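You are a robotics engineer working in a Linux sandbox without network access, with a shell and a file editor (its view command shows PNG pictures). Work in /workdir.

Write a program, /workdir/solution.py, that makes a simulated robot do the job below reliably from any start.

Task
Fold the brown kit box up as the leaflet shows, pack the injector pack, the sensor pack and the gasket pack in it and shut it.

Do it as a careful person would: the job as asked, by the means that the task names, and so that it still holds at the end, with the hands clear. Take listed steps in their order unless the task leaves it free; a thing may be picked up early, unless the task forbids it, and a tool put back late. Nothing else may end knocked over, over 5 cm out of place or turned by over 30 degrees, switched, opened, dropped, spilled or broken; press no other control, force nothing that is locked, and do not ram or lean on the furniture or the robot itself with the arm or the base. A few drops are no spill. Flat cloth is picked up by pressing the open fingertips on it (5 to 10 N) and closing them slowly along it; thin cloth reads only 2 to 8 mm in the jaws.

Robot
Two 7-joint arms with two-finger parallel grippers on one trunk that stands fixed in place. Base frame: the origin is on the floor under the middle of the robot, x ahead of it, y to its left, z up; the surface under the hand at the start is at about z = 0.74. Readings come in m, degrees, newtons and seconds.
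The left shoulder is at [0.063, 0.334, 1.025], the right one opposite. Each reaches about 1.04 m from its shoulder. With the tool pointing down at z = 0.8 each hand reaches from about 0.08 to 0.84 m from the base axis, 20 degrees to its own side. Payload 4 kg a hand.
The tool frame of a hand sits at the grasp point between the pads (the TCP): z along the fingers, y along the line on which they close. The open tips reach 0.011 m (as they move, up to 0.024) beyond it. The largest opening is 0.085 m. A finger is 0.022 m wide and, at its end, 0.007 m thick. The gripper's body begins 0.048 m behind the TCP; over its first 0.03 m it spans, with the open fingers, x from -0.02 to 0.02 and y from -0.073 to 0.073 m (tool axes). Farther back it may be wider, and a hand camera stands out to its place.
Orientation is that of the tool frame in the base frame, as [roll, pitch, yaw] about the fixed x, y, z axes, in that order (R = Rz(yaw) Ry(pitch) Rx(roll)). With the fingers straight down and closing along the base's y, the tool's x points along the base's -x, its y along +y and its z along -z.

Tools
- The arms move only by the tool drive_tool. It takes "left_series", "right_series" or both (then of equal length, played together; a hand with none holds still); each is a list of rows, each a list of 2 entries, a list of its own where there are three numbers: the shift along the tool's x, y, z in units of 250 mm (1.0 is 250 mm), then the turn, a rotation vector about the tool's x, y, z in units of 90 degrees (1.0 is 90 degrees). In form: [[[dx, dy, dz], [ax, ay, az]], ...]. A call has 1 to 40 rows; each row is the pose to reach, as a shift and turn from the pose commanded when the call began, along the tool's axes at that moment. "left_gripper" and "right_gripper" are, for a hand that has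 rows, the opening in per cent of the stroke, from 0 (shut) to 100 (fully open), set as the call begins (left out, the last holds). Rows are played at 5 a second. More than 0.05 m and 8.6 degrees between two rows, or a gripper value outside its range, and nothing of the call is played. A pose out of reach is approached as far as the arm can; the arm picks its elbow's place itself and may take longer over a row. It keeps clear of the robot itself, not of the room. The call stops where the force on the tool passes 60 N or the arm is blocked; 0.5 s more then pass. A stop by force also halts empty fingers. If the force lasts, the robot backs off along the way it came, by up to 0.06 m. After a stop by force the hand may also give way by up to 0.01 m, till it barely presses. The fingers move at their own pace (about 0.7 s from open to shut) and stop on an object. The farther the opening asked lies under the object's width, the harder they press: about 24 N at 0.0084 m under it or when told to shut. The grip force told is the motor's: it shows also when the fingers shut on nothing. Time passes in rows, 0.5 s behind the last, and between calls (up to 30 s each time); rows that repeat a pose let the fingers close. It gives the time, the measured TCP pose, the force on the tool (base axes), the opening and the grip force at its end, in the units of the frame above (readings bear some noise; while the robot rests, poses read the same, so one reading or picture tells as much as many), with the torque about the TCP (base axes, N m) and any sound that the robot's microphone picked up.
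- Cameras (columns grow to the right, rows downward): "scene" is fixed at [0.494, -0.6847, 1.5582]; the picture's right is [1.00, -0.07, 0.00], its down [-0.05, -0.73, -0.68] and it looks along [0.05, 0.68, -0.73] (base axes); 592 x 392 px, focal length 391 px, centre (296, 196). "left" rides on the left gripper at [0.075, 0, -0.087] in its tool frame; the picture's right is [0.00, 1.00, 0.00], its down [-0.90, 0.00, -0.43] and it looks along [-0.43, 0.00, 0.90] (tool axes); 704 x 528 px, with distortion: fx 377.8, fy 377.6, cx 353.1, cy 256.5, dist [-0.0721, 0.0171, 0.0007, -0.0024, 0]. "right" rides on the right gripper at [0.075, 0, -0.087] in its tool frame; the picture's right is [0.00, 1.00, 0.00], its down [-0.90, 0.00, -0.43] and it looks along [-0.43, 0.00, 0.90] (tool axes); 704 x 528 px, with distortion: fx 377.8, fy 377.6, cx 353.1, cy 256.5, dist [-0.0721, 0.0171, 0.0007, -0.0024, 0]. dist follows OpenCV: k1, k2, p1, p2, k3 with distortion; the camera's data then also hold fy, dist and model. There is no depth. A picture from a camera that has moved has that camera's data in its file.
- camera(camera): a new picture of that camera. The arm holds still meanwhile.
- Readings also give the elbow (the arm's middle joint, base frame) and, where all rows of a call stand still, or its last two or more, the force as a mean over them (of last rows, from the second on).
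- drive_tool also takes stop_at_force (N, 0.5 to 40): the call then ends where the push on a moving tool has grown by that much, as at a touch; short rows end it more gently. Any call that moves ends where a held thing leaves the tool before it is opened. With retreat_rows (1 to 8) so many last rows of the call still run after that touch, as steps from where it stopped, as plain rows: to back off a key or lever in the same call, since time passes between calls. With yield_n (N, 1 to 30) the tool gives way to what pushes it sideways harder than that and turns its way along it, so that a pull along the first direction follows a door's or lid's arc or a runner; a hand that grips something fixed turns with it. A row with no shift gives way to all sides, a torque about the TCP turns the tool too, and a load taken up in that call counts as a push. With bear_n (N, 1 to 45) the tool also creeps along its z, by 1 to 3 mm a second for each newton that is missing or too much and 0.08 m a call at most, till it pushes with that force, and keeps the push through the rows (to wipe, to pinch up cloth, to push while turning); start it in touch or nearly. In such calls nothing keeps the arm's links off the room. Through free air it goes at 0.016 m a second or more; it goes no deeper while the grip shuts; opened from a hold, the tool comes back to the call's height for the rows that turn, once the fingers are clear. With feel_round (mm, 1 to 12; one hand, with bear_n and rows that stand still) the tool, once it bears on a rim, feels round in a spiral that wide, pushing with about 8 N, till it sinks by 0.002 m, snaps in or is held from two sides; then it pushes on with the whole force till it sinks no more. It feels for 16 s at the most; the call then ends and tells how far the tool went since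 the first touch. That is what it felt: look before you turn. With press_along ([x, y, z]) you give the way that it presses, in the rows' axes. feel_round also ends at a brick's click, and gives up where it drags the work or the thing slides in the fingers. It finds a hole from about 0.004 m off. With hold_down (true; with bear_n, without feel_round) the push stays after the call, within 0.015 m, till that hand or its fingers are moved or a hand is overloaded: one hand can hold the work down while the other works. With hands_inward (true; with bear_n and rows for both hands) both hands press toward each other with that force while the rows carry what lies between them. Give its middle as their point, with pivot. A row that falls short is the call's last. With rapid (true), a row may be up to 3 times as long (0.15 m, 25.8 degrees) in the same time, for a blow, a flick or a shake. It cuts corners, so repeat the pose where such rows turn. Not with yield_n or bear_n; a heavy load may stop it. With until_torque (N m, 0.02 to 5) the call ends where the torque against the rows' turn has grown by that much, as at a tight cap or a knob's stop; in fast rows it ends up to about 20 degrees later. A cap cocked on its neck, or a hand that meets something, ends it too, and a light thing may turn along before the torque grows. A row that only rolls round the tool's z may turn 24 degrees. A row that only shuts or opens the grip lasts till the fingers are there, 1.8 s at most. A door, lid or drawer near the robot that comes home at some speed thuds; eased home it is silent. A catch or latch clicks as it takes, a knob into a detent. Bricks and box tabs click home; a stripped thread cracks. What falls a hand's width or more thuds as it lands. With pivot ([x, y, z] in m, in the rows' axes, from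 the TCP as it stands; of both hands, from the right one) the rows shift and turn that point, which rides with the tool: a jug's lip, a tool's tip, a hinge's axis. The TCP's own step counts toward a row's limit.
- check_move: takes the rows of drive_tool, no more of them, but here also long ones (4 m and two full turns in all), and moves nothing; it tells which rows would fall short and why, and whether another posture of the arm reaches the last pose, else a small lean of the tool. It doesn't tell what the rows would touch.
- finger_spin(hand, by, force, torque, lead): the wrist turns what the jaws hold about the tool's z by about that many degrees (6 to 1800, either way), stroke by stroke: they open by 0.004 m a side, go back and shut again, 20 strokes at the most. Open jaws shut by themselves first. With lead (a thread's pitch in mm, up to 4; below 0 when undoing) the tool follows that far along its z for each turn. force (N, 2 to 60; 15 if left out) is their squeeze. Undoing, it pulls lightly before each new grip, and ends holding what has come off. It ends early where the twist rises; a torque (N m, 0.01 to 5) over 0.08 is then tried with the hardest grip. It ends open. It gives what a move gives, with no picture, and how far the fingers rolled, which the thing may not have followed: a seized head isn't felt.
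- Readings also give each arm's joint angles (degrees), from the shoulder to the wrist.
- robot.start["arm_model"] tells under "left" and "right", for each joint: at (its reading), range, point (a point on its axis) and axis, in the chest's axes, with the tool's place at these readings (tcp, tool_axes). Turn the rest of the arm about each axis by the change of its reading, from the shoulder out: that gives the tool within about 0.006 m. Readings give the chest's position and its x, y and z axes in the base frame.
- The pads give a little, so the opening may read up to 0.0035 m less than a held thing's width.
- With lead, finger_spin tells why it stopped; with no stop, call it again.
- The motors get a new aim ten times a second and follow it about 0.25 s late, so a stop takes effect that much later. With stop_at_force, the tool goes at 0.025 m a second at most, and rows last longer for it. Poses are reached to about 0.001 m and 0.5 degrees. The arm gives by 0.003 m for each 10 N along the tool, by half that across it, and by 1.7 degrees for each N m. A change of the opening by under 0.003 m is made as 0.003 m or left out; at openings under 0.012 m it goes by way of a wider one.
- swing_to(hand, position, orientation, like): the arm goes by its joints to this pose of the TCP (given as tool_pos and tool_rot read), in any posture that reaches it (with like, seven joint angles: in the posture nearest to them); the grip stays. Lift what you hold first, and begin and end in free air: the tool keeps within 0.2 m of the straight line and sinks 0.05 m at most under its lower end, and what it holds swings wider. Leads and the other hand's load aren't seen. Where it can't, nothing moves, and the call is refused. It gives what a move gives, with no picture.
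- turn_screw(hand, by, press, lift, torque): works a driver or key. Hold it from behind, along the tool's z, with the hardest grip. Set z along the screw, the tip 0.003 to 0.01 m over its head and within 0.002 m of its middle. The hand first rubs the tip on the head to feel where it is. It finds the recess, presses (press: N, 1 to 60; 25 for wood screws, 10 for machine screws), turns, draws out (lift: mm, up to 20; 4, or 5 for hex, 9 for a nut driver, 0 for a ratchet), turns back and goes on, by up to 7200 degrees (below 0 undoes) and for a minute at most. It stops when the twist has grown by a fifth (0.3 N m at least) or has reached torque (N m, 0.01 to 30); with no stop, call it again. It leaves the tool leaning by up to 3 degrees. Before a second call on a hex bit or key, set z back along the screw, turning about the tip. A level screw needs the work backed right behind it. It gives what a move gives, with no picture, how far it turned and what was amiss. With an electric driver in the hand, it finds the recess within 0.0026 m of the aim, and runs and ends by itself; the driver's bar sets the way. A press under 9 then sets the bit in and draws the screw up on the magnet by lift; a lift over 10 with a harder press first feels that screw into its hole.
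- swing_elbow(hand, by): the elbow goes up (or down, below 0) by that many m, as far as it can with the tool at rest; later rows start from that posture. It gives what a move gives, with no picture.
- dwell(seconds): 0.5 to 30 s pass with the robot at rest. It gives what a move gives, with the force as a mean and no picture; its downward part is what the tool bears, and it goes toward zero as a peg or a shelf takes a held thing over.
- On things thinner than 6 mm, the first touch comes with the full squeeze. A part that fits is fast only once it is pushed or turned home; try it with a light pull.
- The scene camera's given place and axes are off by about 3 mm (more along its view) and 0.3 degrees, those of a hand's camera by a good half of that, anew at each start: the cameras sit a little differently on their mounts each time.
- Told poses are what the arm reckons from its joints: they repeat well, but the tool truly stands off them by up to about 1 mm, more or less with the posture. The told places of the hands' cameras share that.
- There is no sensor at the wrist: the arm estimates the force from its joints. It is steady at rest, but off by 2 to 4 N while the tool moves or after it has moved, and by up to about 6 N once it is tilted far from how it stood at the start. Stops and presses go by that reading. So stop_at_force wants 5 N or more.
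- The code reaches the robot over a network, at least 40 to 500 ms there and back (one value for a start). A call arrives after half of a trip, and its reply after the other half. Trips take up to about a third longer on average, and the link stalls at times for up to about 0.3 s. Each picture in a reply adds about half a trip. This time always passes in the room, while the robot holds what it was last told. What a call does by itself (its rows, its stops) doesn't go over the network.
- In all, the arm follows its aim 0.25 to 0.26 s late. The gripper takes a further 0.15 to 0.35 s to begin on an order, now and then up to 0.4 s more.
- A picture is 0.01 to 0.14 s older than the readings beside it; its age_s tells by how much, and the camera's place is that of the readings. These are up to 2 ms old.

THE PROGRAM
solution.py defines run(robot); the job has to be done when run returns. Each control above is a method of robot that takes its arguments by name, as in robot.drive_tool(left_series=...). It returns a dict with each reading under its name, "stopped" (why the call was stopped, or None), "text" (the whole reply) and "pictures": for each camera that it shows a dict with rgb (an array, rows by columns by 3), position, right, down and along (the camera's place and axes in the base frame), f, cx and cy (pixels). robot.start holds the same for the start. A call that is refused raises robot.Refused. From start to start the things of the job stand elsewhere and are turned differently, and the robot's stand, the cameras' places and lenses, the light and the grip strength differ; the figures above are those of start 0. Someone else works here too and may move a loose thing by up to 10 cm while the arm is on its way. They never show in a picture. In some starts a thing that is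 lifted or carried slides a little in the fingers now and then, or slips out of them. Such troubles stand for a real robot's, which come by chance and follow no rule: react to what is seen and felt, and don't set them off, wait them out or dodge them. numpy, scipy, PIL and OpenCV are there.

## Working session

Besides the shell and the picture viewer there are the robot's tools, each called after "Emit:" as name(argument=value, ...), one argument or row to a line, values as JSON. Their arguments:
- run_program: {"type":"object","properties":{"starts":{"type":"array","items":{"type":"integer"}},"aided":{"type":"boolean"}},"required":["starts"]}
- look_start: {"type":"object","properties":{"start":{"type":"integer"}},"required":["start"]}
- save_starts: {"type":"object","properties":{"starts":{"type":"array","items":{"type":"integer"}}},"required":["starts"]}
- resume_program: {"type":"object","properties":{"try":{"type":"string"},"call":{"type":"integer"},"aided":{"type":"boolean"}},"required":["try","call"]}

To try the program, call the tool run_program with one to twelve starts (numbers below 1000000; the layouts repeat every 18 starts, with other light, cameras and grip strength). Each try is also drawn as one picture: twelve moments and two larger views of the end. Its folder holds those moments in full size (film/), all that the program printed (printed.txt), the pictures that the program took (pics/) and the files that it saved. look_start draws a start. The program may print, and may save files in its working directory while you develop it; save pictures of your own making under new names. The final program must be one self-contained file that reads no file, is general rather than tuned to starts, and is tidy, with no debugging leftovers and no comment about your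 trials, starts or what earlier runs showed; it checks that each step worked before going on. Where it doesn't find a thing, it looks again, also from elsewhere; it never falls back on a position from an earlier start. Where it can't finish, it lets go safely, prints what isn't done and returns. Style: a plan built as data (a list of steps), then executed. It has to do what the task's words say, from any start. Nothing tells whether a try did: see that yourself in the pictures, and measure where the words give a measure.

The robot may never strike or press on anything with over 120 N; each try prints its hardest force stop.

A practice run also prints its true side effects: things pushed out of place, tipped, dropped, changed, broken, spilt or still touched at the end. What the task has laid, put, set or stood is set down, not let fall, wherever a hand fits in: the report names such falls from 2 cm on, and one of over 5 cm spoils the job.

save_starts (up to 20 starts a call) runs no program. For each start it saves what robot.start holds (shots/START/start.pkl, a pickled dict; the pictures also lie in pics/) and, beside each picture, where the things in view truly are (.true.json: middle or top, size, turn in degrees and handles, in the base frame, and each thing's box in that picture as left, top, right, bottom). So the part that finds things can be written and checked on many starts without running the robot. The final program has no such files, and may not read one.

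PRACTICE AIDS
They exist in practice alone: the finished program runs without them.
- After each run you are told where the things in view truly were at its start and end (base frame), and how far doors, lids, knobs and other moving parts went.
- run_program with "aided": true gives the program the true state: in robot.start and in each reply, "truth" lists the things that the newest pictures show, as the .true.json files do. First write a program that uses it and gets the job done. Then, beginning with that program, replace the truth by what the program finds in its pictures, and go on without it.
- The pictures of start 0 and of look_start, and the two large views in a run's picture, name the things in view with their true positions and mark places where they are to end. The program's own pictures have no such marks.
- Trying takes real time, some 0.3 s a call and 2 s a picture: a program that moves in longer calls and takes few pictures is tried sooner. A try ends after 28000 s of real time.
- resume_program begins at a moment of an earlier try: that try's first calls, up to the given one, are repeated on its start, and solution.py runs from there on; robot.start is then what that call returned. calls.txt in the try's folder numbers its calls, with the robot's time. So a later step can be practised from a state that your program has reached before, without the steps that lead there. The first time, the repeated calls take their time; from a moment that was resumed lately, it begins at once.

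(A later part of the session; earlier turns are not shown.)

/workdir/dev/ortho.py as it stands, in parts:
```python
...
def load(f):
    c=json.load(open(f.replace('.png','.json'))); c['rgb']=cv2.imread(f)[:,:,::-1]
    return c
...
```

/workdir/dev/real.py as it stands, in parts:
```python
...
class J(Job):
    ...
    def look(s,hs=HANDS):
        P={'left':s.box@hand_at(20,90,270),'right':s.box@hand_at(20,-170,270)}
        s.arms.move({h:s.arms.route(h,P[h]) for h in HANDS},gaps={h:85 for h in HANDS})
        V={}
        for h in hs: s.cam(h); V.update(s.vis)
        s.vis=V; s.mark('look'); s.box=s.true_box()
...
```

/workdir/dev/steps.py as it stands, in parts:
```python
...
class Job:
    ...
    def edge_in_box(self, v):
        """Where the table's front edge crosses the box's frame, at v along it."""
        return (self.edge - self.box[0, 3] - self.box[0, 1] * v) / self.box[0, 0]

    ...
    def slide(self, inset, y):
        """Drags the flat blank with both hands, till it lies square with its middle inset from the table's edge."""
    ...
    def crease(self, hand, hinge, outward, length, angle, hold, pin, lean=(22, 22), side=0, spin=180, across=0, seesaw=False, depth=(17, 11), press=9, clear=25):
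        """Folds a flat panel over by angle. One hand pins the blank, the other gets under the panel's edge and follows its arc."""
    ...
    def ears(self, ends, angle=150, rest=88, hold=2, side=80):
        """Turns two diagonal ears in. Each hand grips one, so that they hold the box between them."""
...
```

View /tmp/f.png

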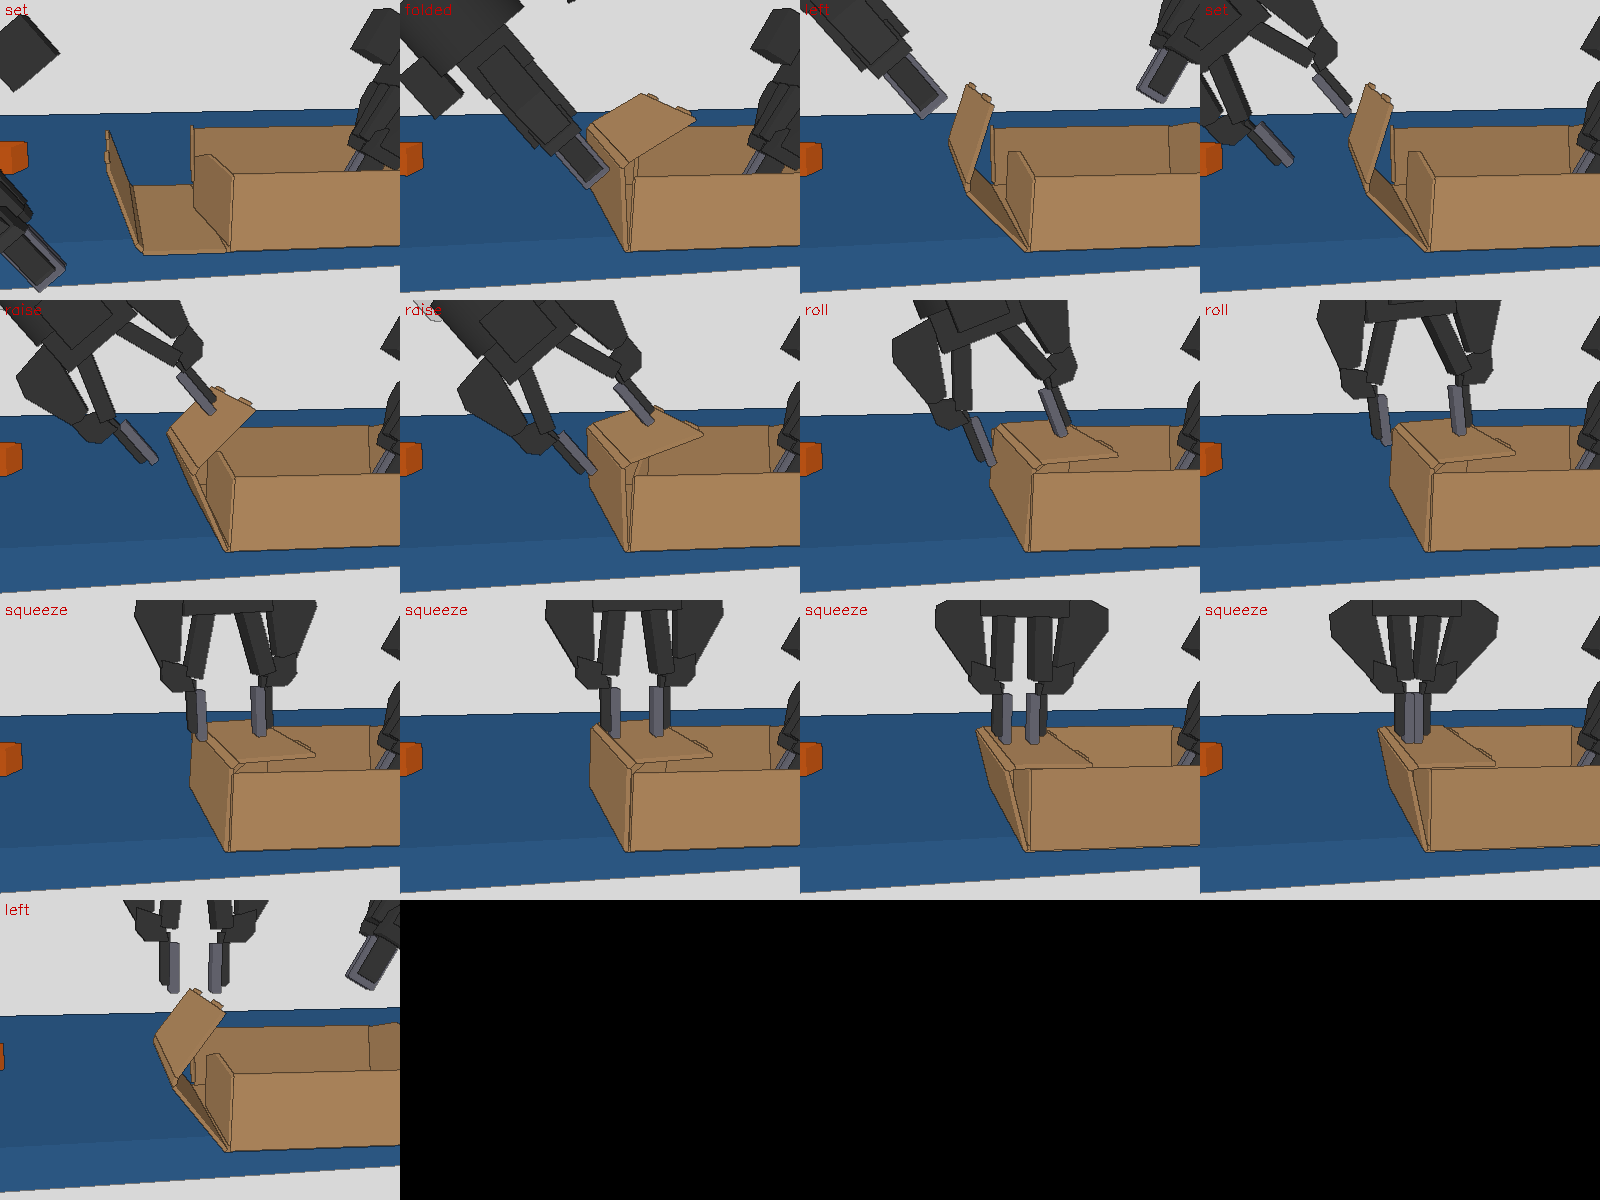

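```bash
cd /workdir; grep -h -E "RS=1[3-9]" runs/01[0-5]*/printed.txt | cut -c1-170 | head -12
cat dev/base.py dev/steps.py dev/real.py - > solution.py <<'E'
def run(robot):
    j=J(robot,352)
    j.slide(55,120); j.look()
    j.crease('right',(j.edge_in_box(-340)-19,-303),-90,47,172,2,(10,-185,0,30,90),lean=(40,18),depth=(14,8),across=60,spin=90); j.look()
    j.ears({'left':-1,'right':1}); j.look()
    j.ears({'left':1,'right':-1}); j.look()
    j.crease('left',(j.edge_in_box(200)-22,142.7),90,54.5,138,3,(0,105,0,-30,-90),lean=(40,30),depth=(14,11),across=-50,press=13,spin=-90); j.look()
    j.crease('left',(j.edge_in_box(140)-24,86.5),90,56,85,2,(10,-30,0,-30,-90),lean=(40,40),depth=(14,11),across=-50,clear=55); j.look()
E
```

```text
lift 20 [-150.4  -40.8   11. ] [-8.9 -3.1 -1.9] RS=13 box=[ 1.9 -1.1  2. ] -176.0 0
lean A [-150.3   -0.9   14.2] B [-145.1  -49.2    2.7] [-8.9 -7.1  6.8] RS=16 box=[ 1.9 -1.1  1. ] -176.0 0
under A [-147.     5.3    6.9] B [-146.8  -44.7    7.3] [-12.4  -3.9  14.8] RS=14 box=[ 2.9 -1.2  1. ] -176.0 0
push 45 A [-130.8   -1.    22.1] B [-130.6  -51.    22.3] [-3.3 -1.6 -0.8] LS=2 RS=18 box=[18.1  1.1  6. ] -174.0 2
lean B [-147.3  -49.3    2.3] [-9.8 -8.3  9.2] RS=14 box=[ 1.9 -1.1  1. ] -176.0 0
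push 150 B [-71.2 -48.   25.5] [-2.5  0.6  8.4] RBE=-2 RFE=-2 RS=136 box=[ 5.9 -2.3  1. ] -174.0 0
push 135 [-77.4 -25.2  28.5] [-2.6  0.5  2.6] RBE=-1 RFE=-1 RS=134 box=[-0.2  0.   1. ] -174.0 0
dwell [-77.  -25.4  28.5] [-2.1  0.1  2.7] RBE=-1 RFE=-1 RS=134 box=[-0.2  0.   1. ] -174.0 0
push 135 [-77.4 -25.3  28.3] [-3.2 -0.1  2.4] RBE=-1 RFE=-1 RS=134 box=[-0.2  0.   1. ] -174.0 0
push 135 [-77.4 -25.5  28.6] [-2.6 -0.6  2.1] RBE=-1 RFE=-1 RS=134 box=[-0.2  0.   1. ] -174.0 0
push 155 [-73.  -25.6  23.9] [-9.9 -3.7 12.8] RBE=-17 RFE=-17 RS=143 box=[-0.2  0.   1. ] -174.0 0
push 170 [-70.3 -25.3  20.1] [-12.3  -2.9  19.1] RBE=-38 RFE=-38 RS=150 box=[-0.2  0.   1. ] -174.0 0
```

Emit:
resume_program(
  try="016_start10",
  call=49,
  aided=true,
)

```text
start 10: the program ran to its end; ended at 231 s after 44 calls; force stops 0; side effects: none; picture: runs/017_start10/film.png
truly, at the start (base frame, m): brown kit box middle [0.569, 0.06, 0.741], turned -177.0 degrees; injector pack middle [0.703, 0.377, 0.753], turned 29.0 degrees; brown kit box inside top [0.569, 0.058, 0.743], turned -177.0 degrees; sensor pack middle [0.554, 0.41, 0.753], turned -2.0 degrees; gasket pack middle [0.678, -0.412, 0.75], turned -141.0 degrees; brown kit box inner wall middle [0.56, 0.232, 0.741], turned to -0.0 degrees (shut 90.0, open 0.0); brown kit box wall top middle [0.562, 0.203, 0.741], turned to -0.0 degrees (shut 90.0, open 0.0); brown kit box front wall middle [0.563, 0.173, 0.741], turned to -0.0 degrees (shut 90.0, open 0.0); brown kit box right front ear middle [0.435, 0.166, 0.741], turned to -0.0 degrees (shut 90.0, open 0.0); brown kit box right lid wing middle [0.462, -0.17, 0.741], turned to 0.0 degrees (shut 90.0, open 0.0); brown kit box right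 back ear middle [0.446, -0.059, 0.741], turned to 0.0 degrees (shut 90.0, open 0.0); brown kit box left front ear middle [0.691, 0.179, 0.741], turned to -0.0 degrees (shut 90.0, open 0.0); brown kit box lid middle [0.58, -0.161, 0.741], turned to 0.0 degrees (shut 90.0, open 0.0); brown kit box back wall middle [0.574, -0.053, 0.741], turned to -0.0 degrees (shut 90.0, open 0.0); brown kit box lid flap middle [0.585, -0.264, 0.741], turned to 0.0 degrees (shut 90.0, open 0.0); brown kit box right side middle [0.441, 0.054, 0.741], turned to 0.0 degrees (shut 90.0, open 0.0)
truly, at the end (base frame, m): brown kit box middle [0.405, 0.12, 0.742], turned -180.0 degrees; injector pack middle [0.703, 0.377, 0.753], turned 29.0 degrees; brown kit box inside top [0.405, 0.118, 0.743], turned -180.0 degrees; sensor pack middle [0.554, 0.41, 0.753], turned -2.0 degrees; gasket pack middle [0.678, -0.412, 0.75], turned -141.0 degrees; brown kit box left back ear middle [0.513, 0.007, 0.767], turned to 0.0 degrees (shut 90.0, open 0.0); brown kit box left lid wing middle [0.503, -0.105, 0.762], turned to 89.6 degrees (shut 90.0, open 0.0); brown kit box left front ear middle [0.513, 0.233, 0.767], turned to 0.0 degrees (shut 90.0, open 0.0); brown kit box left side middle [0.513, 0.12, 0.767], turned to 76.3 degrees (shut 90.0, open 0.0); brown kit box lid flap middle [0.406, -0.18, 0.764], turned to 97.0 degrees (shut 90.0, open 0.0); brown kit box lid middle [0.406, -0.101, 0.741], turned to 0.0 degrees (shut 90.0, open 0.0); brown kit box right front ear middle [0.294, 0.232, 0.766], turned to 0.0 degrees (shut 90.0, open 0.0); brown kit box back wall middle [0.405, 0.007, 0.742], turned to -0.0 degrees (shut 90.0, open 0.0); brown kit box front wall middle [0.405, 0.233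, 0.742], turned to 0.0 degrees (shut 90.0, open 0.0); brown kit box right lid wing middle [0.305, -0.105, 0.762], turned to 81.5 degrees (shut 90.0, open 0.0); brown kit box right back ear middle [0.295, 0.007, 0.766], turned to 0.0 degrees (shut 90.0, open 0.0)
truly, parts that move: brown kit box inner wall turns from 90 (shut) to 0 (open) degrees: -0 at the start, -0 to -0 on the way, -0 at the end; brown kit box wall top turns from 90 (shut) to 0 (open) degrees: -0 at the start, -0 to -0 on the way, -0 at the end; brown kit box front wall turns from 90 (shut) to 0 (open) degrees: -0 at the start, -0 to 0.1 on the way, 0 at the end; brown kit box right front ear turns from 90 (shut) to 0 (open) degrees: -0 at the start, -0 to -0 on the way, 0 at the end; brown kit box right lid wing turns from 90 (shut) to 0 (open) degrees: 0 at the start, 0 to 146.4 on the way, 81.5 at the end; brown kit box right back ear turns from 90 (shut) to 0 (open) degrees: 0 at the start, 0 to 0 on the way, 0 at the end; brown kit box left front ear turns from 90 (shut) to 0 (open) degrees: -0 at the start, -0 to -0 on the way, 0 at the end; brown kit box lid turns from 90 (shut) to 0 (open) degrees: 0 at the start, 0 to 0.1 on the way, 0 at the end
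look   t=130 LLW=90 LS=76 RLW=82 box [-2.  0.] 0.0 tilt 0
set    t=135 LLW=90 LS=76 RLW=82 RS=70 box [0. 0.] -0.3 tilt 0 l[-4  5 19] r[ 2 -2  0]
folded t=141 LLW=90 LS=76 LF=172 RLW=82 RS=70 box [0. 0.] 0.3 tilt 0 l[-2  5 18] r[ 1 -4  6]
left   t=146 LLW=90 LS=76 LF=97 RLW=82 RS=70 box [0. 0.] 0.0 tilt 0
look   t=150 LLW=90 LS=76 LF=97 RLW=82 box [0. 0.] 0.0 tilt 0
  ! left hand out of reach, approached as far as the arm can: row 12 (row 12: joint 4 at its end (1 is at the shoulder); short by 0.006 m and 2.0 degrees)
over   t=155 LLW=90 LS=76 LF=97 RS=70 box [0. 0.] 0.0 tilt 0 l[ 1  1 -1] r[1 0 5]
  ! left_mean force: [1.09, 1.09, -0.73]
  ! right_mean force: [0.43, -0.15, 4.13]
folded t=161 LLW=90 LS=76 RS=70 box [0. 0.] 0.0 tilt 0 l[0 1 0] r[-1  0  0]
left   t=168 LLW=90 LS=76 RS=70 box [0. 0.] 0.0 tilt 0
look   t=171 LLW=90 LS=76 LF=97 RLW=82 box [0. 0.] 0.0 tilt 0
over   t=176 LS=76 LF=97 RLW=82 RS=70 box [0. 0.] 0.0 tilt 0 l[ 0  1 -1] r[ 1 -2  0]
  ! left_mean force: [-0.45, 0.7, -1.09]
  ! right_mean force: [0.76, -1.76, 0.23]
folded t=182 LS=76 RLW=82 RS=70 box [0. 0.] 0.0 tilt 0 l[ 1  1 -2] r[ 2 -2  0]
left   t=189 LS=76 RLW=82 RS=70 box [0. 0.] 0.0 tilt 0
look   t=192 LLW=90 LS=76 LF=97 RLW=82 box [0. 0.] 0.0 tilt 0
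set    t=197 LS=76 RS=70 box [0. 0.] 0.0 tilt 0 l[1 4 0] r[-1 -1 -1]
folded t=202 LS=76 RS=70 box [0. 0.] 0.0 tilt 0 l[ 0  3 -1] r[ 0 -1 -1]
left   t=208 LS=76 RS=70 box [0. 0.] 0.0 tilt 0
look   t=213 LLW=90 LS=76 LF=97 RLW=82 box [0. 0.] 0.0 tilt 0
set    t=219 LS=76 RS=70 box [0. 0.] 0.0 tilt 0 l[1 2 0] r[1 0 0]
folded t=222 LS=76 RS=70 box [0. 0.] 0.0 tilt 0 l[2 2 0] r[1 1 0]
left   t=227 LS=76 RS=70 box [0. 0.] 0.0 tilt 0
look   t=231 LLW=90 LS=76 LF=97 RLW=82 box [0. 0.] 0.0 tilt 0
```

View /workdir/runs/017_start10/film.png

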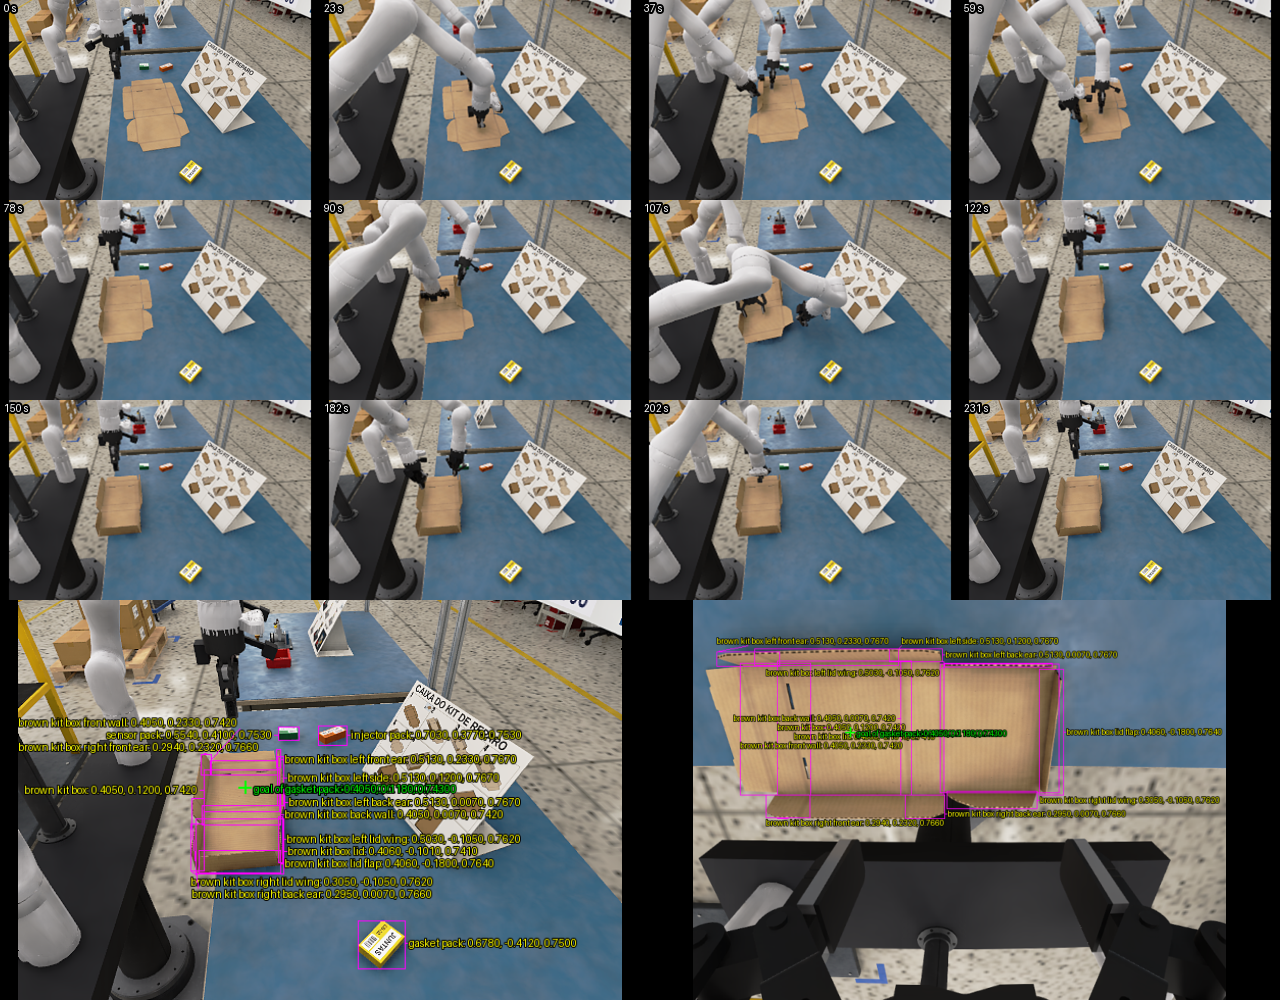

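```bash
cd /workdir; sed -n 48,75p runs/017_start10/calls.txt; python3 - <<'E'
import pickle,numpy as np
S=pickle.load(open('runs/017_start10/shots.pkl','rb'))
for s in S: print(s['hand'],np.round(s['position'],3),np.round(s['along'],3))
E
```

```text
48 122.0 s camera
49 122.2 s camera
50 125.2 s drive_tool
51 127.4 s drive_tool
52 129.6 s drive_tool
53 129.7 s camera
54 129.8 s camera
55 135.4 s drive_tool
56 140.6 s drive_tool
57 143.2 s dwell
58 145.9 s drive_tool
59 150.4 s drive_tool
60 150.5 s camera
61 150.7 s camera
62 154.9 s drive_tool
63 156.3 s drive_tool
64 160.9 s drive_tool
65 163.5 s dwell
66 166.1 s drive_tool
67 168.1 s drive_tool
68 171.1 s drive_tool
69 171.2 s camera
70 171.3 s camera
71 175.6 s drive_tool
72 176.9 s drive_tool
73 181.6 s drive_tool
74 184.2 s dwell
75 186.5 s drive_tool
left [0.502 0.21  1.121] [-0.431  0.001 -0.902]
right [ 0.502 -0.051  1.12 ] [-0.43   0.001 -0.903]
left [0.5   0.21  1.121] [-0.432  0.    -0.902]
right [ 0.5  -0.05  1.12] [-0.427 -0.001 -0.904]
left [0.497 0.201 1.176] [-0.433  0.02  -0.901]
right [ 0.506 -0.05   1.172] [-0.427 -0.004 -0.904]
left [0.498 0.2   1.176] [-0.438  0.02  -0.899]
right [ 0.506 -0.05   1.173] [-0.428 -0.    -0.904]
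left [0.497 0.2   1.177] [-0.431  0.02  -0.902]
right [ 0.506 -0.05   1.172] [-0.428 -0.    -0.904]
left [0.497 0.2   1.177] [-0.432  0.021 -0.902]
right [ 0.506 -0.049  1.172] [-0.429 -0.003 -0.903]
```

```bash
cd /workdir; ls; ls dev; cat dev/base.py; cat dev/steps.py; cat dev/real.py
```

```text
dev
pics
runs
shots
solution.py
start0
base.py
geo.py
h.py
kin.py
lib0.py
lib1.py
ortho.py
poses.json
real.py
sim.py
steps.py
import re

import cv2
import numpy as np
from scipy.spatial.transform import Rotation

HANDS = ('left', 'right')
SIDE = {'left': 1, 'right': -1}
OTHER = {'left': 'right', 'right': 'left'}
TABLE = 740.0
CARD = 2.6
TIP = 23.6
PAD = 11.0


# ---------------------------------------------------------------- frames (mm, degrees)

def sin(a):
    return np.sin(np.radians(a))


def cos(a):
    return np.cos(np.radians(a))


def shift(x=0.0, y=0.0, z=0.0):
    m = np.eye(4)
    m[:3, 3] = x, y, z
    return m


def turn(axis, angle):
    i, j = {'x': (1, 2), 'y': (2, 0), 'z': (0, 1)}[axis]
    m = np.eye(4)
    m[i, i] = m[j, j] = cos(angle)
    m[j, i] = sin(angle)
    m[i, j] = -m[j, i]
    return m


def flat(x, y, yaw):
    """A frame that lies on the table."""
    return shift(x, y, TABLE) @ turn('z', yaw)


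def heading(frame):
    return np.degrees(np.arctan2(frame[1, 0], frame[0, 0]))


def tip_depth(gap):
    """How far the fingertips stand beyond the TCP at this opening."""
    return np.sqrt(57.5 ** 2 - (gap / 2 - 5.6) ** 2) - 33.6


def hand_at(x, y, z, lean=0.0, side=0.0, spin=0.0, gap=0.0, point=(0.0, 0.0)):
    """Tool pose with a point of the fingertips at x, y, z. The wrist leans toward +x by
    lean and toward +y by side; with spin 0 the jaws close along y and the camera is at +x."""
    return (shift(x, y, z) @ turn('y', lean) @ turn('x', -side) @ turn('z', spin) @ turn('x', 180)
            @ shift(-point[0], -point[1], -tip_depth(gap)))


def between(a, b, t):
    m = np.eye(4)
    spin = Rotation.from_matrix(a[:3, :3].T @ b[:3, :3]).as_rotvec()
    m[:3, :3] = a[:3, :3] @ Rotation.from_rotvec(spin * t).as_matrix()
    m[:3, 3] = a[:3, 3] + (b[:3, 3] - a[:3, 3]) * t
    return m


def apart(a, b):
    """Distance and angle between two poses."""
    return (np.linalg.norm(a[:3, 3] - b[:3, 3]),
            np.degrees(Rotation.from_matrix(a[:3, :3].T @ b[:3, :3]).magnitude()))


class Failed(Exception):
    pass


# ---------------------------------------------------------------- arms

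class Arms:
    """Moves the hands through poses given in the base frame."""

    def __init__(self, robot):
        self.robot = robot
        self.now = robot.start
        self.aim = {h: self.pose(h) for h in HANDS}

    def pose(self, hand):
        m = shift(*np.multiply(self.now[hand + '_tool_pos'], 1000))
        m[:3, :3] = Rotation.from_euler('xyz', self.now[hand + '_tool_rot'], degrees=True).as_matrix()
        return m

    def gap(self, hand):
        return self.now[hand + '_finger_gap'] * 1000

    def rows(self, hand, poses, step):
        out, last = [], self.aim[hand]
        for pose in poses:
            distance, angle = apart(last, pose)
            n = int(max(1, np.ceil(distance / step), np.ceil(angle / 8.4)))
            out += [between(last, pose, i / n) for i in range(1, n + 1)]
            last = pose
        return out

    def move(self, ways, gaps=None, step=48.0, **options):
        """Plays ways, a list of poses for each hand that moves. Returns why it stopped early."""
        gaps = gaps or {}
        ways = {h: self.rows(h, ways.get(h, [self.aim[h]]), step) for h in {*ways, *gaps}}
        count = max(map(len, ways.values()))
        ways = {h: way + way[-1:] * (count - len(way)) for h, way in ways.items()}
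        done = 0
        while done < count:
            call = {h + '_gripper': min(100.0, g / 0.85) for h, g in gaps.items()}
            gaps = {}
            for h, way in ways.items():
                local = np.linalg.inv(self.aim[h]) @ np.array(way[done:done + 40])
                call[h + '_series'] = [[list(m[:3, 3] / 250), list(Rotation.from_matrix(m[:3, :3]).as_rotvec() / (np.pi / 2))]
                                       for m in local]
            self.now = self.robot.drive_tool(**call, **options)
            self.note()
            if self.now['stopped']:
                self.aim = {h: self.pose(h) for h in HANDS}
                if 'held thing' not in self.now['stopped']:
                    return self.now['stopped']
                done = min(count - 1, done + int(re.search(r'row (\d+)', self.now['text']).group(1)))
                ways = {h: way[:done] + self.rows(h, way[done:], step) for h, way in ways.items()}
                count = max(map(len, ways.values()))
                ways = {h: way + way[-1:] * (count - len(way)) for h, way in ways.items()}
                continue
            done = min(count, done + 40)
            self.aim.update({h: way[done - 1] for h, way in ways.items()})
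        return None

    def note(self):
        pass

    def wait(self, seconds):
        self.now = self.robot.dwell(seconds=seconds)

    def raised(self, hand, height):
        """The hand's pose, lifted so that the TCP is at least this high over the table."""
        return shift(z=max(0.0, TABLE + height - self.aim[hand][2, 3])) @ self.aim[hand]

    def route(self, hand, pose, height=110.0):
        """A way up, across and down to a pose. The wrist never spins through the half turn."""
        start = self.raised(hand, height)
        end = shift(z=max(0.0, TABLE + height - pose[2, 3])) @ pose
        way = [start]
        a, b = heading(start), heading(end)
        if abs(a - b) > 150:
            middle = hand_at(0, 0, 0, spin=(a + b) / 2)
            middle[:3, 3] = (start[:3, 3] + end[:3, 3]) / 2
            way.append(middle)
        return way + [end, pose]


# ---------------------------------------------------------------- the job

class Job:
    def __init__(self, robot):
        self.arms = Arms(robot)
        self.box = None
        self.edge = None

    def edge_in_box(self, v):
        """Where the table's front edge crosses the box's frame, at v along it."""
        return (self.edge - self.box[0, 3] - self.box[0, 1] * v) / self.box[0, 0]

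    def pin(self, spot, height):
        """The shut hand with its lowest edge this high over the flat card. spot: u, v, lean, side, spin."""
        pose = hand_at(*spot[:2], CARD + height, *spot[2:])
        return self.box @ shift(z=abs(pose[2, 0]) * PAD + abs(pose[2, 1]) * 6.5) @ pose

    def slide(self, inset, y):
        """Drags the flat blank with both hands, till it lies square with its middle inset from the table's edge."""
        arms = self.arms
        spots = {'left': 60, 'right': -230}

        def hands(frame, z):
            return {h: frame @ hand_at(10, v, z, side=10 * SIDE[h]) for h, v in spots.items()}

        arms.move({h: arms.route(h, p) for h, p in hands(self.box, 12).items()}, gaps={h: 0 for h in HANDS})
        goal = flat(self.edge + inset, y, 0)
        n = int(max(apart(self.box, goal)[0] / 15, apart(self.box, goal)[1] / 2.5)) + 1
        frames = [between(self.box, goal, t) for t in np.linspace(0, 1, n + 1)]
        path = [hands(frames[0], 3), hands(frames[0], 0.5)] + [hands(f, 0.5) for f in frames] + [hands(goal, 0.5)] * 2
        for h, v in spots.items():
            way = (frames[-1] - frames[-2]) @ [10, v, 0, 1]
            path[-1] = path[-2] = {**path[-1], h: shift(*(7 * way[:3] / (np.linalg.norm(way) + 1e-6))) @ path[-1][h]}
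        path += [hands(goal, 4), hands(goal, 20)]
        arms.move({h: [p[h] for p in path] for h in HANDS})
        self.box = goal

    def crease(self, hand, hinge, outward, length, angle, hold, pin, lean=(22, 22), side=0, spin=180, across=0, seesaw=False, depth=(17, 11), press=9, clear=25):
        """Folds a flat panel over by angle. One hand pins the blank, the other gets under the panel's edge and follows its arc."""
        arms, other = self.arms, OTHER[hand]
        frame = self.box @ shift(*hinge, CARD / 2) @ turn('z', outward)
        point = (-PAD * cos(spin), -9 * sin(spin))

        def finger(a, inward=0.0, base=np.eye(4), tilt=0.0):
            now, deep = np.interp(a, (45, angle), lean), np.interp(a, (60, 110), depth)
            rim = base @ turn('y', -a) @ np.array([length, 0, -CARD / 2, 1])
            slope = max(a + tilt, 90 - now)
            return frame @ hand_at(rim[0] - deep * cos(slope) - inward, across * np.interp(a, (25, 70), (0, 1)),
                                   rim[2] - deep * sin(slope), now, side, spin, point=point)

        if seesaw:
            pivot = self.edge_in_box(pin[1])

            def tipped(t):
                return shift(pivot) @ turn('y', -t) @ shift(-pivot)

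            def hold_down(z, t=0.0):
                return self.box @ tipped(t) @ hand_at(pivot + 30, pin[1], z, side=30 * SIDE[other], spin=90 * SIDE[hand], gap=85)

            def both(t):
                base = np.linalg.inv(frame) @ self.box @ tipped(t) @ np.linalg.inv(self.box) @ frame
                rise = (hinge[0] + length - pivot) * sin(10) - (hinge[0] - pivot) * sin(t)
                return np.degrees(np.arcsin(rise / length)) - t, base

            arms.move({other: arms.route(other, hold_down(18)) + [hold_down(8), hold_down(2)] + [hold_down(-2, t) for t in (0, 3.3, 6.7, 10)],
                       hand: arms.route(hand, finger(0, -22, both(10)[1], 10))}, gaps={other: 85, hand: 0})
            tilts = np.linspace(10, 0, 8)
            path = [finger(0, -8, both(10)[1], 10)] + [finger(both(t)[0], 2, both(t)[1], t) for t in [10, *tilts]]
            arms.move({hand: path, other: [hold_down(-4, 10)] * 2 + [hold_down(-4, t) for t in tilts]})
            first = both(0)[0]
            path = []
        else:
            def hold_down(z):
                return self.pin(pin, z)

            arms.move({other: arms.route(other, hold_down(12)) + [hold_down(2), hold_down(-press / 2), hold_down(-press)],
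                       hand: arms.route(hand, finger(0, -clear))}, gaps={other: 0, hand: 0})
            first = 0
            path = [finger(0, -8), finger(0, 0)]
        self.mark('set')
        sweep = np.linspace(first, angle, int((angle - first) / min(9, 900 / length)) + 2)
        arms.move({hand: path + [finger(a, np.interp(a, (30, 70), (2.5, 0))) for a in sweep]})
        self.mark('folded')
        if hold:
            arms.wait(hold)
        back = np.linspace(angle, 0.55 * angle - 15, 6)
        away = frame[:3, :3] @ [12, 0, 25]
        way = [finger(a) for a in back[1:]] + [shift(*away) @ finger(back[-1])]
        arms.move({hand: way + [shift(z=50) @ way[-1]], other: [arms.aim[other]] * 7 + [shift(z=20) @ arms.aim[other], arms.raised(other, 110)]})
        self.mark('left')

    def ears(self, ends, angle=150, rest=88, hold=2, side=80):
        """Turns two diagonal ears in. Each hand grips one, so that they hold the box between them."""
        arms = self.arms

        def grip(hand, a, up=34):
            far, front = ends[hand], SIDE[hand]
            return (self.box @ shift(101.5 * far, 83.5 * front, CARD / 2) @ turn('y', (90 - side) * far) @ turn('z', a * far * front)
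                    @ hand_at(0, 36 * front, up, spin=-90 * far * front))

        arms.move({h: arms.route(h, grip(h, 0, 70)) + [grip(h, 0)] for h in HANDS}, gaps={h: 32 for h in HANDS})
        self.mark('over')
        arms.move({}, gaps={h: 0 for h in HANDS})
        arms.move({h: [grip(h, a) for a in np.linspace(0, angle, 20)] for h in HANDS})
        self.mark('folded')
        arms.wait(hold)
        arms.move({h: [grip(h, a) for a in np.linspace(angle, rest, 9)] for h in HANDS})
        arms.move({h: [grip(h, rest)] * 3 + [grip(h, rest, 90)] for h in HANDS}, gaps={h: 22 for h in HANDS})
        self.mark('left')

    def roll(self, gap=50, reach=38):
        """Raises the front wall and rolls the inner wall over the ears. One finger pushes the inner wall, the other backs the front wall."""
        arms = self.arms
        spot = (10, -55, 0, -30, -90)

        def jaws(front, inner, lean, out=0.0):
            """The inner finger's tip on the inner wall, at these angles of the two walls."""
            v = 86.5 + 55 * cos(front) + (reach * cos(front + inner) + (4 + out) * sin(front + inner))
            z = 1.3 + 55 * sin(front) + (reach * sin(front + inner) - (4 + out) * cos(front + inner))
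            return self.box @ hand_at(0, v, z, side=lean, gap=gap, point=(0, gap / 2))

        def backed(z, lean, opening):
            """The outer finger's tip on the upright front wall."""
            return self.box @ hand_at(0, 86.5, z, side=lean, gap=opening, point=(0, -opening / 2))

        arms.move({'right': arms.route('right', self.pin(spot, 12)) + [self.pin(spot, z) for z in (2, -4, -9)],
                   'left': arms.route('left', jaws(40, 65, 40, 10), 140)}, gaps={'left': gap, 'right': 0})
        self.mark('set')
        for aa in ((40, 48, 56, 64), (72, 80, 86)):
            arms.move({'left': [jaws(a, np.interp(a, (40, 86), (70, 85)), 40) for a in aa]})
            self.mark('raise')
        for way in ([(29, 36), (28, 28), (27, 20)], [(26, 13), (24, 6), (22, 0)]):
            arms.move({'left': [backed(*w, gap) for w in way]})
            self.mark('roll')
        for opening in (38, 26, 14, 0):
            arms.move({'left': [backed(24, 0, max(opening, 8))] * 2}, gaps={'left': opening})
            self.mark('squeeze')
        arms.move({'left': [backed(24, 0, 8)] * 3 + [backed(100, 0, 8)]}, gaps={'left': 25})
        arms.move({h: [arms.raised(h, 120)] for h in HANDS})
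        self.mark('left')


import pickle
np.set_printoptions(precision=1,suppress=True,linewidth=200)
short=lambda k:''.join(w[0] for w in k.split()).upper()
PIV={'lid flap':(0,-303),'lid':(0,-139.7),'back wall':(0,-86.5),'front wall':(0,86.5)}
class J(Job):
    def __init__(s,r,edge=None):
        super().__init__(r); s.r=r; s.edge=edge; s.T={}; s.take(r.start); s.arms.note=s.note; s.n=0; s.shots=[]
        s.box=s.true_box()
    def take(s,r):
        s.vis={t['name'].replace('brown kit box','').strip():t for t in r.get('truth',[])}; s.T.update(s.vis)
    def note(s):
        r=s.arms.now; s.take(r)
        for l in r['text'].split('\n'):
            if l.strip() and not any(k in l for k in ('time:','_tool_','_wrist_','_moment','_finger_','_joint a','_elbow','chest','joints allow')): print('  !',l[:230])
    def true_box(s):
        t=s.T['']; c=np.array(t['centre'])*1000; yaw=(t['yaw']%360)-180
        if 'left side' in s.vis and 'right side' in s.vis:
            d=np.subtract(s.vis['left side']['pivot'],s.vis['right side']['pivot']); y2=np.degrees(np.arctan2(d[1],d[0]))
            yaw=np.clip(y2,yaw-.5,yaw+.5)
        return flat(c[0],c[1],yaw)
    def cam(s,h):
        r=s.r.camera(camera=h); s.take(r); p=r['pictures'][h]
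        ok,buf=cv2.imencode('.png',p['rgb'][:,:,::-1])
        s.shots.append(dict(p,rgb=buf,truth=r.get('truth'),hand=h,gap=s.arms.gap(h) if h in HANDS else 0)); pickle.dump(s.shots,open('shots.pkl','wb'))
    def look(s,hs=HANDS):
        P={'left':s.box@hand_at(20,90,270),'right':s.box@hand_at(20,-170,270)}
        s.arms.move({h:s.arms.route(h,P[h]) for h in HANDS},gaps={h:85 for h in HANDS})
        V={}
        for h in hs: s.cam(h); V.update(s.vis)
        s.vis=V; s.mark('look'); s.box=s.true_box()
    def mark(s,tag):
        s.take(s.arms.now) if tag!='look' else 0
        n=s.arms.now; b=s.true_box(); B=s.box[:3,:3].T
        print(f'{tag:6s} t={n["time"]:.0f}',' '.join(f'{short(k)}={t["now"]:.0f}' for k,t in sorted(s.vis.items()) if abs(t.get('now',0))>1),'box',(np.linalg.inv(s.box)@b)[:2,3],f'{heading(b)-heading(s.box):.1f} tilt {s.T[""]["tilt"]}',*[f'{h[0]}{np.round(B@n[h+"_wrist_force"]).astype(int)}' for h in HANDS if tag not in('look','left')])
    def home(s):
        for h,y in(('left',330),('right',-250)):
            p=hand_at(520,y,1000)
            s.arms.now=s.r.swing_to(hand=h,position=list(p[:3,3]/1000),orientation=list(Rotation.from_matrix(p[:3,:3]).as_euler('xyz',degrees=True)),like=[0,30,0,85,0,70,0])
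            s.arms.aim[h]=s.arms.pose(h); print(h,s.arms.now[h+'_joint angles'],s.arms.now['time'])
```

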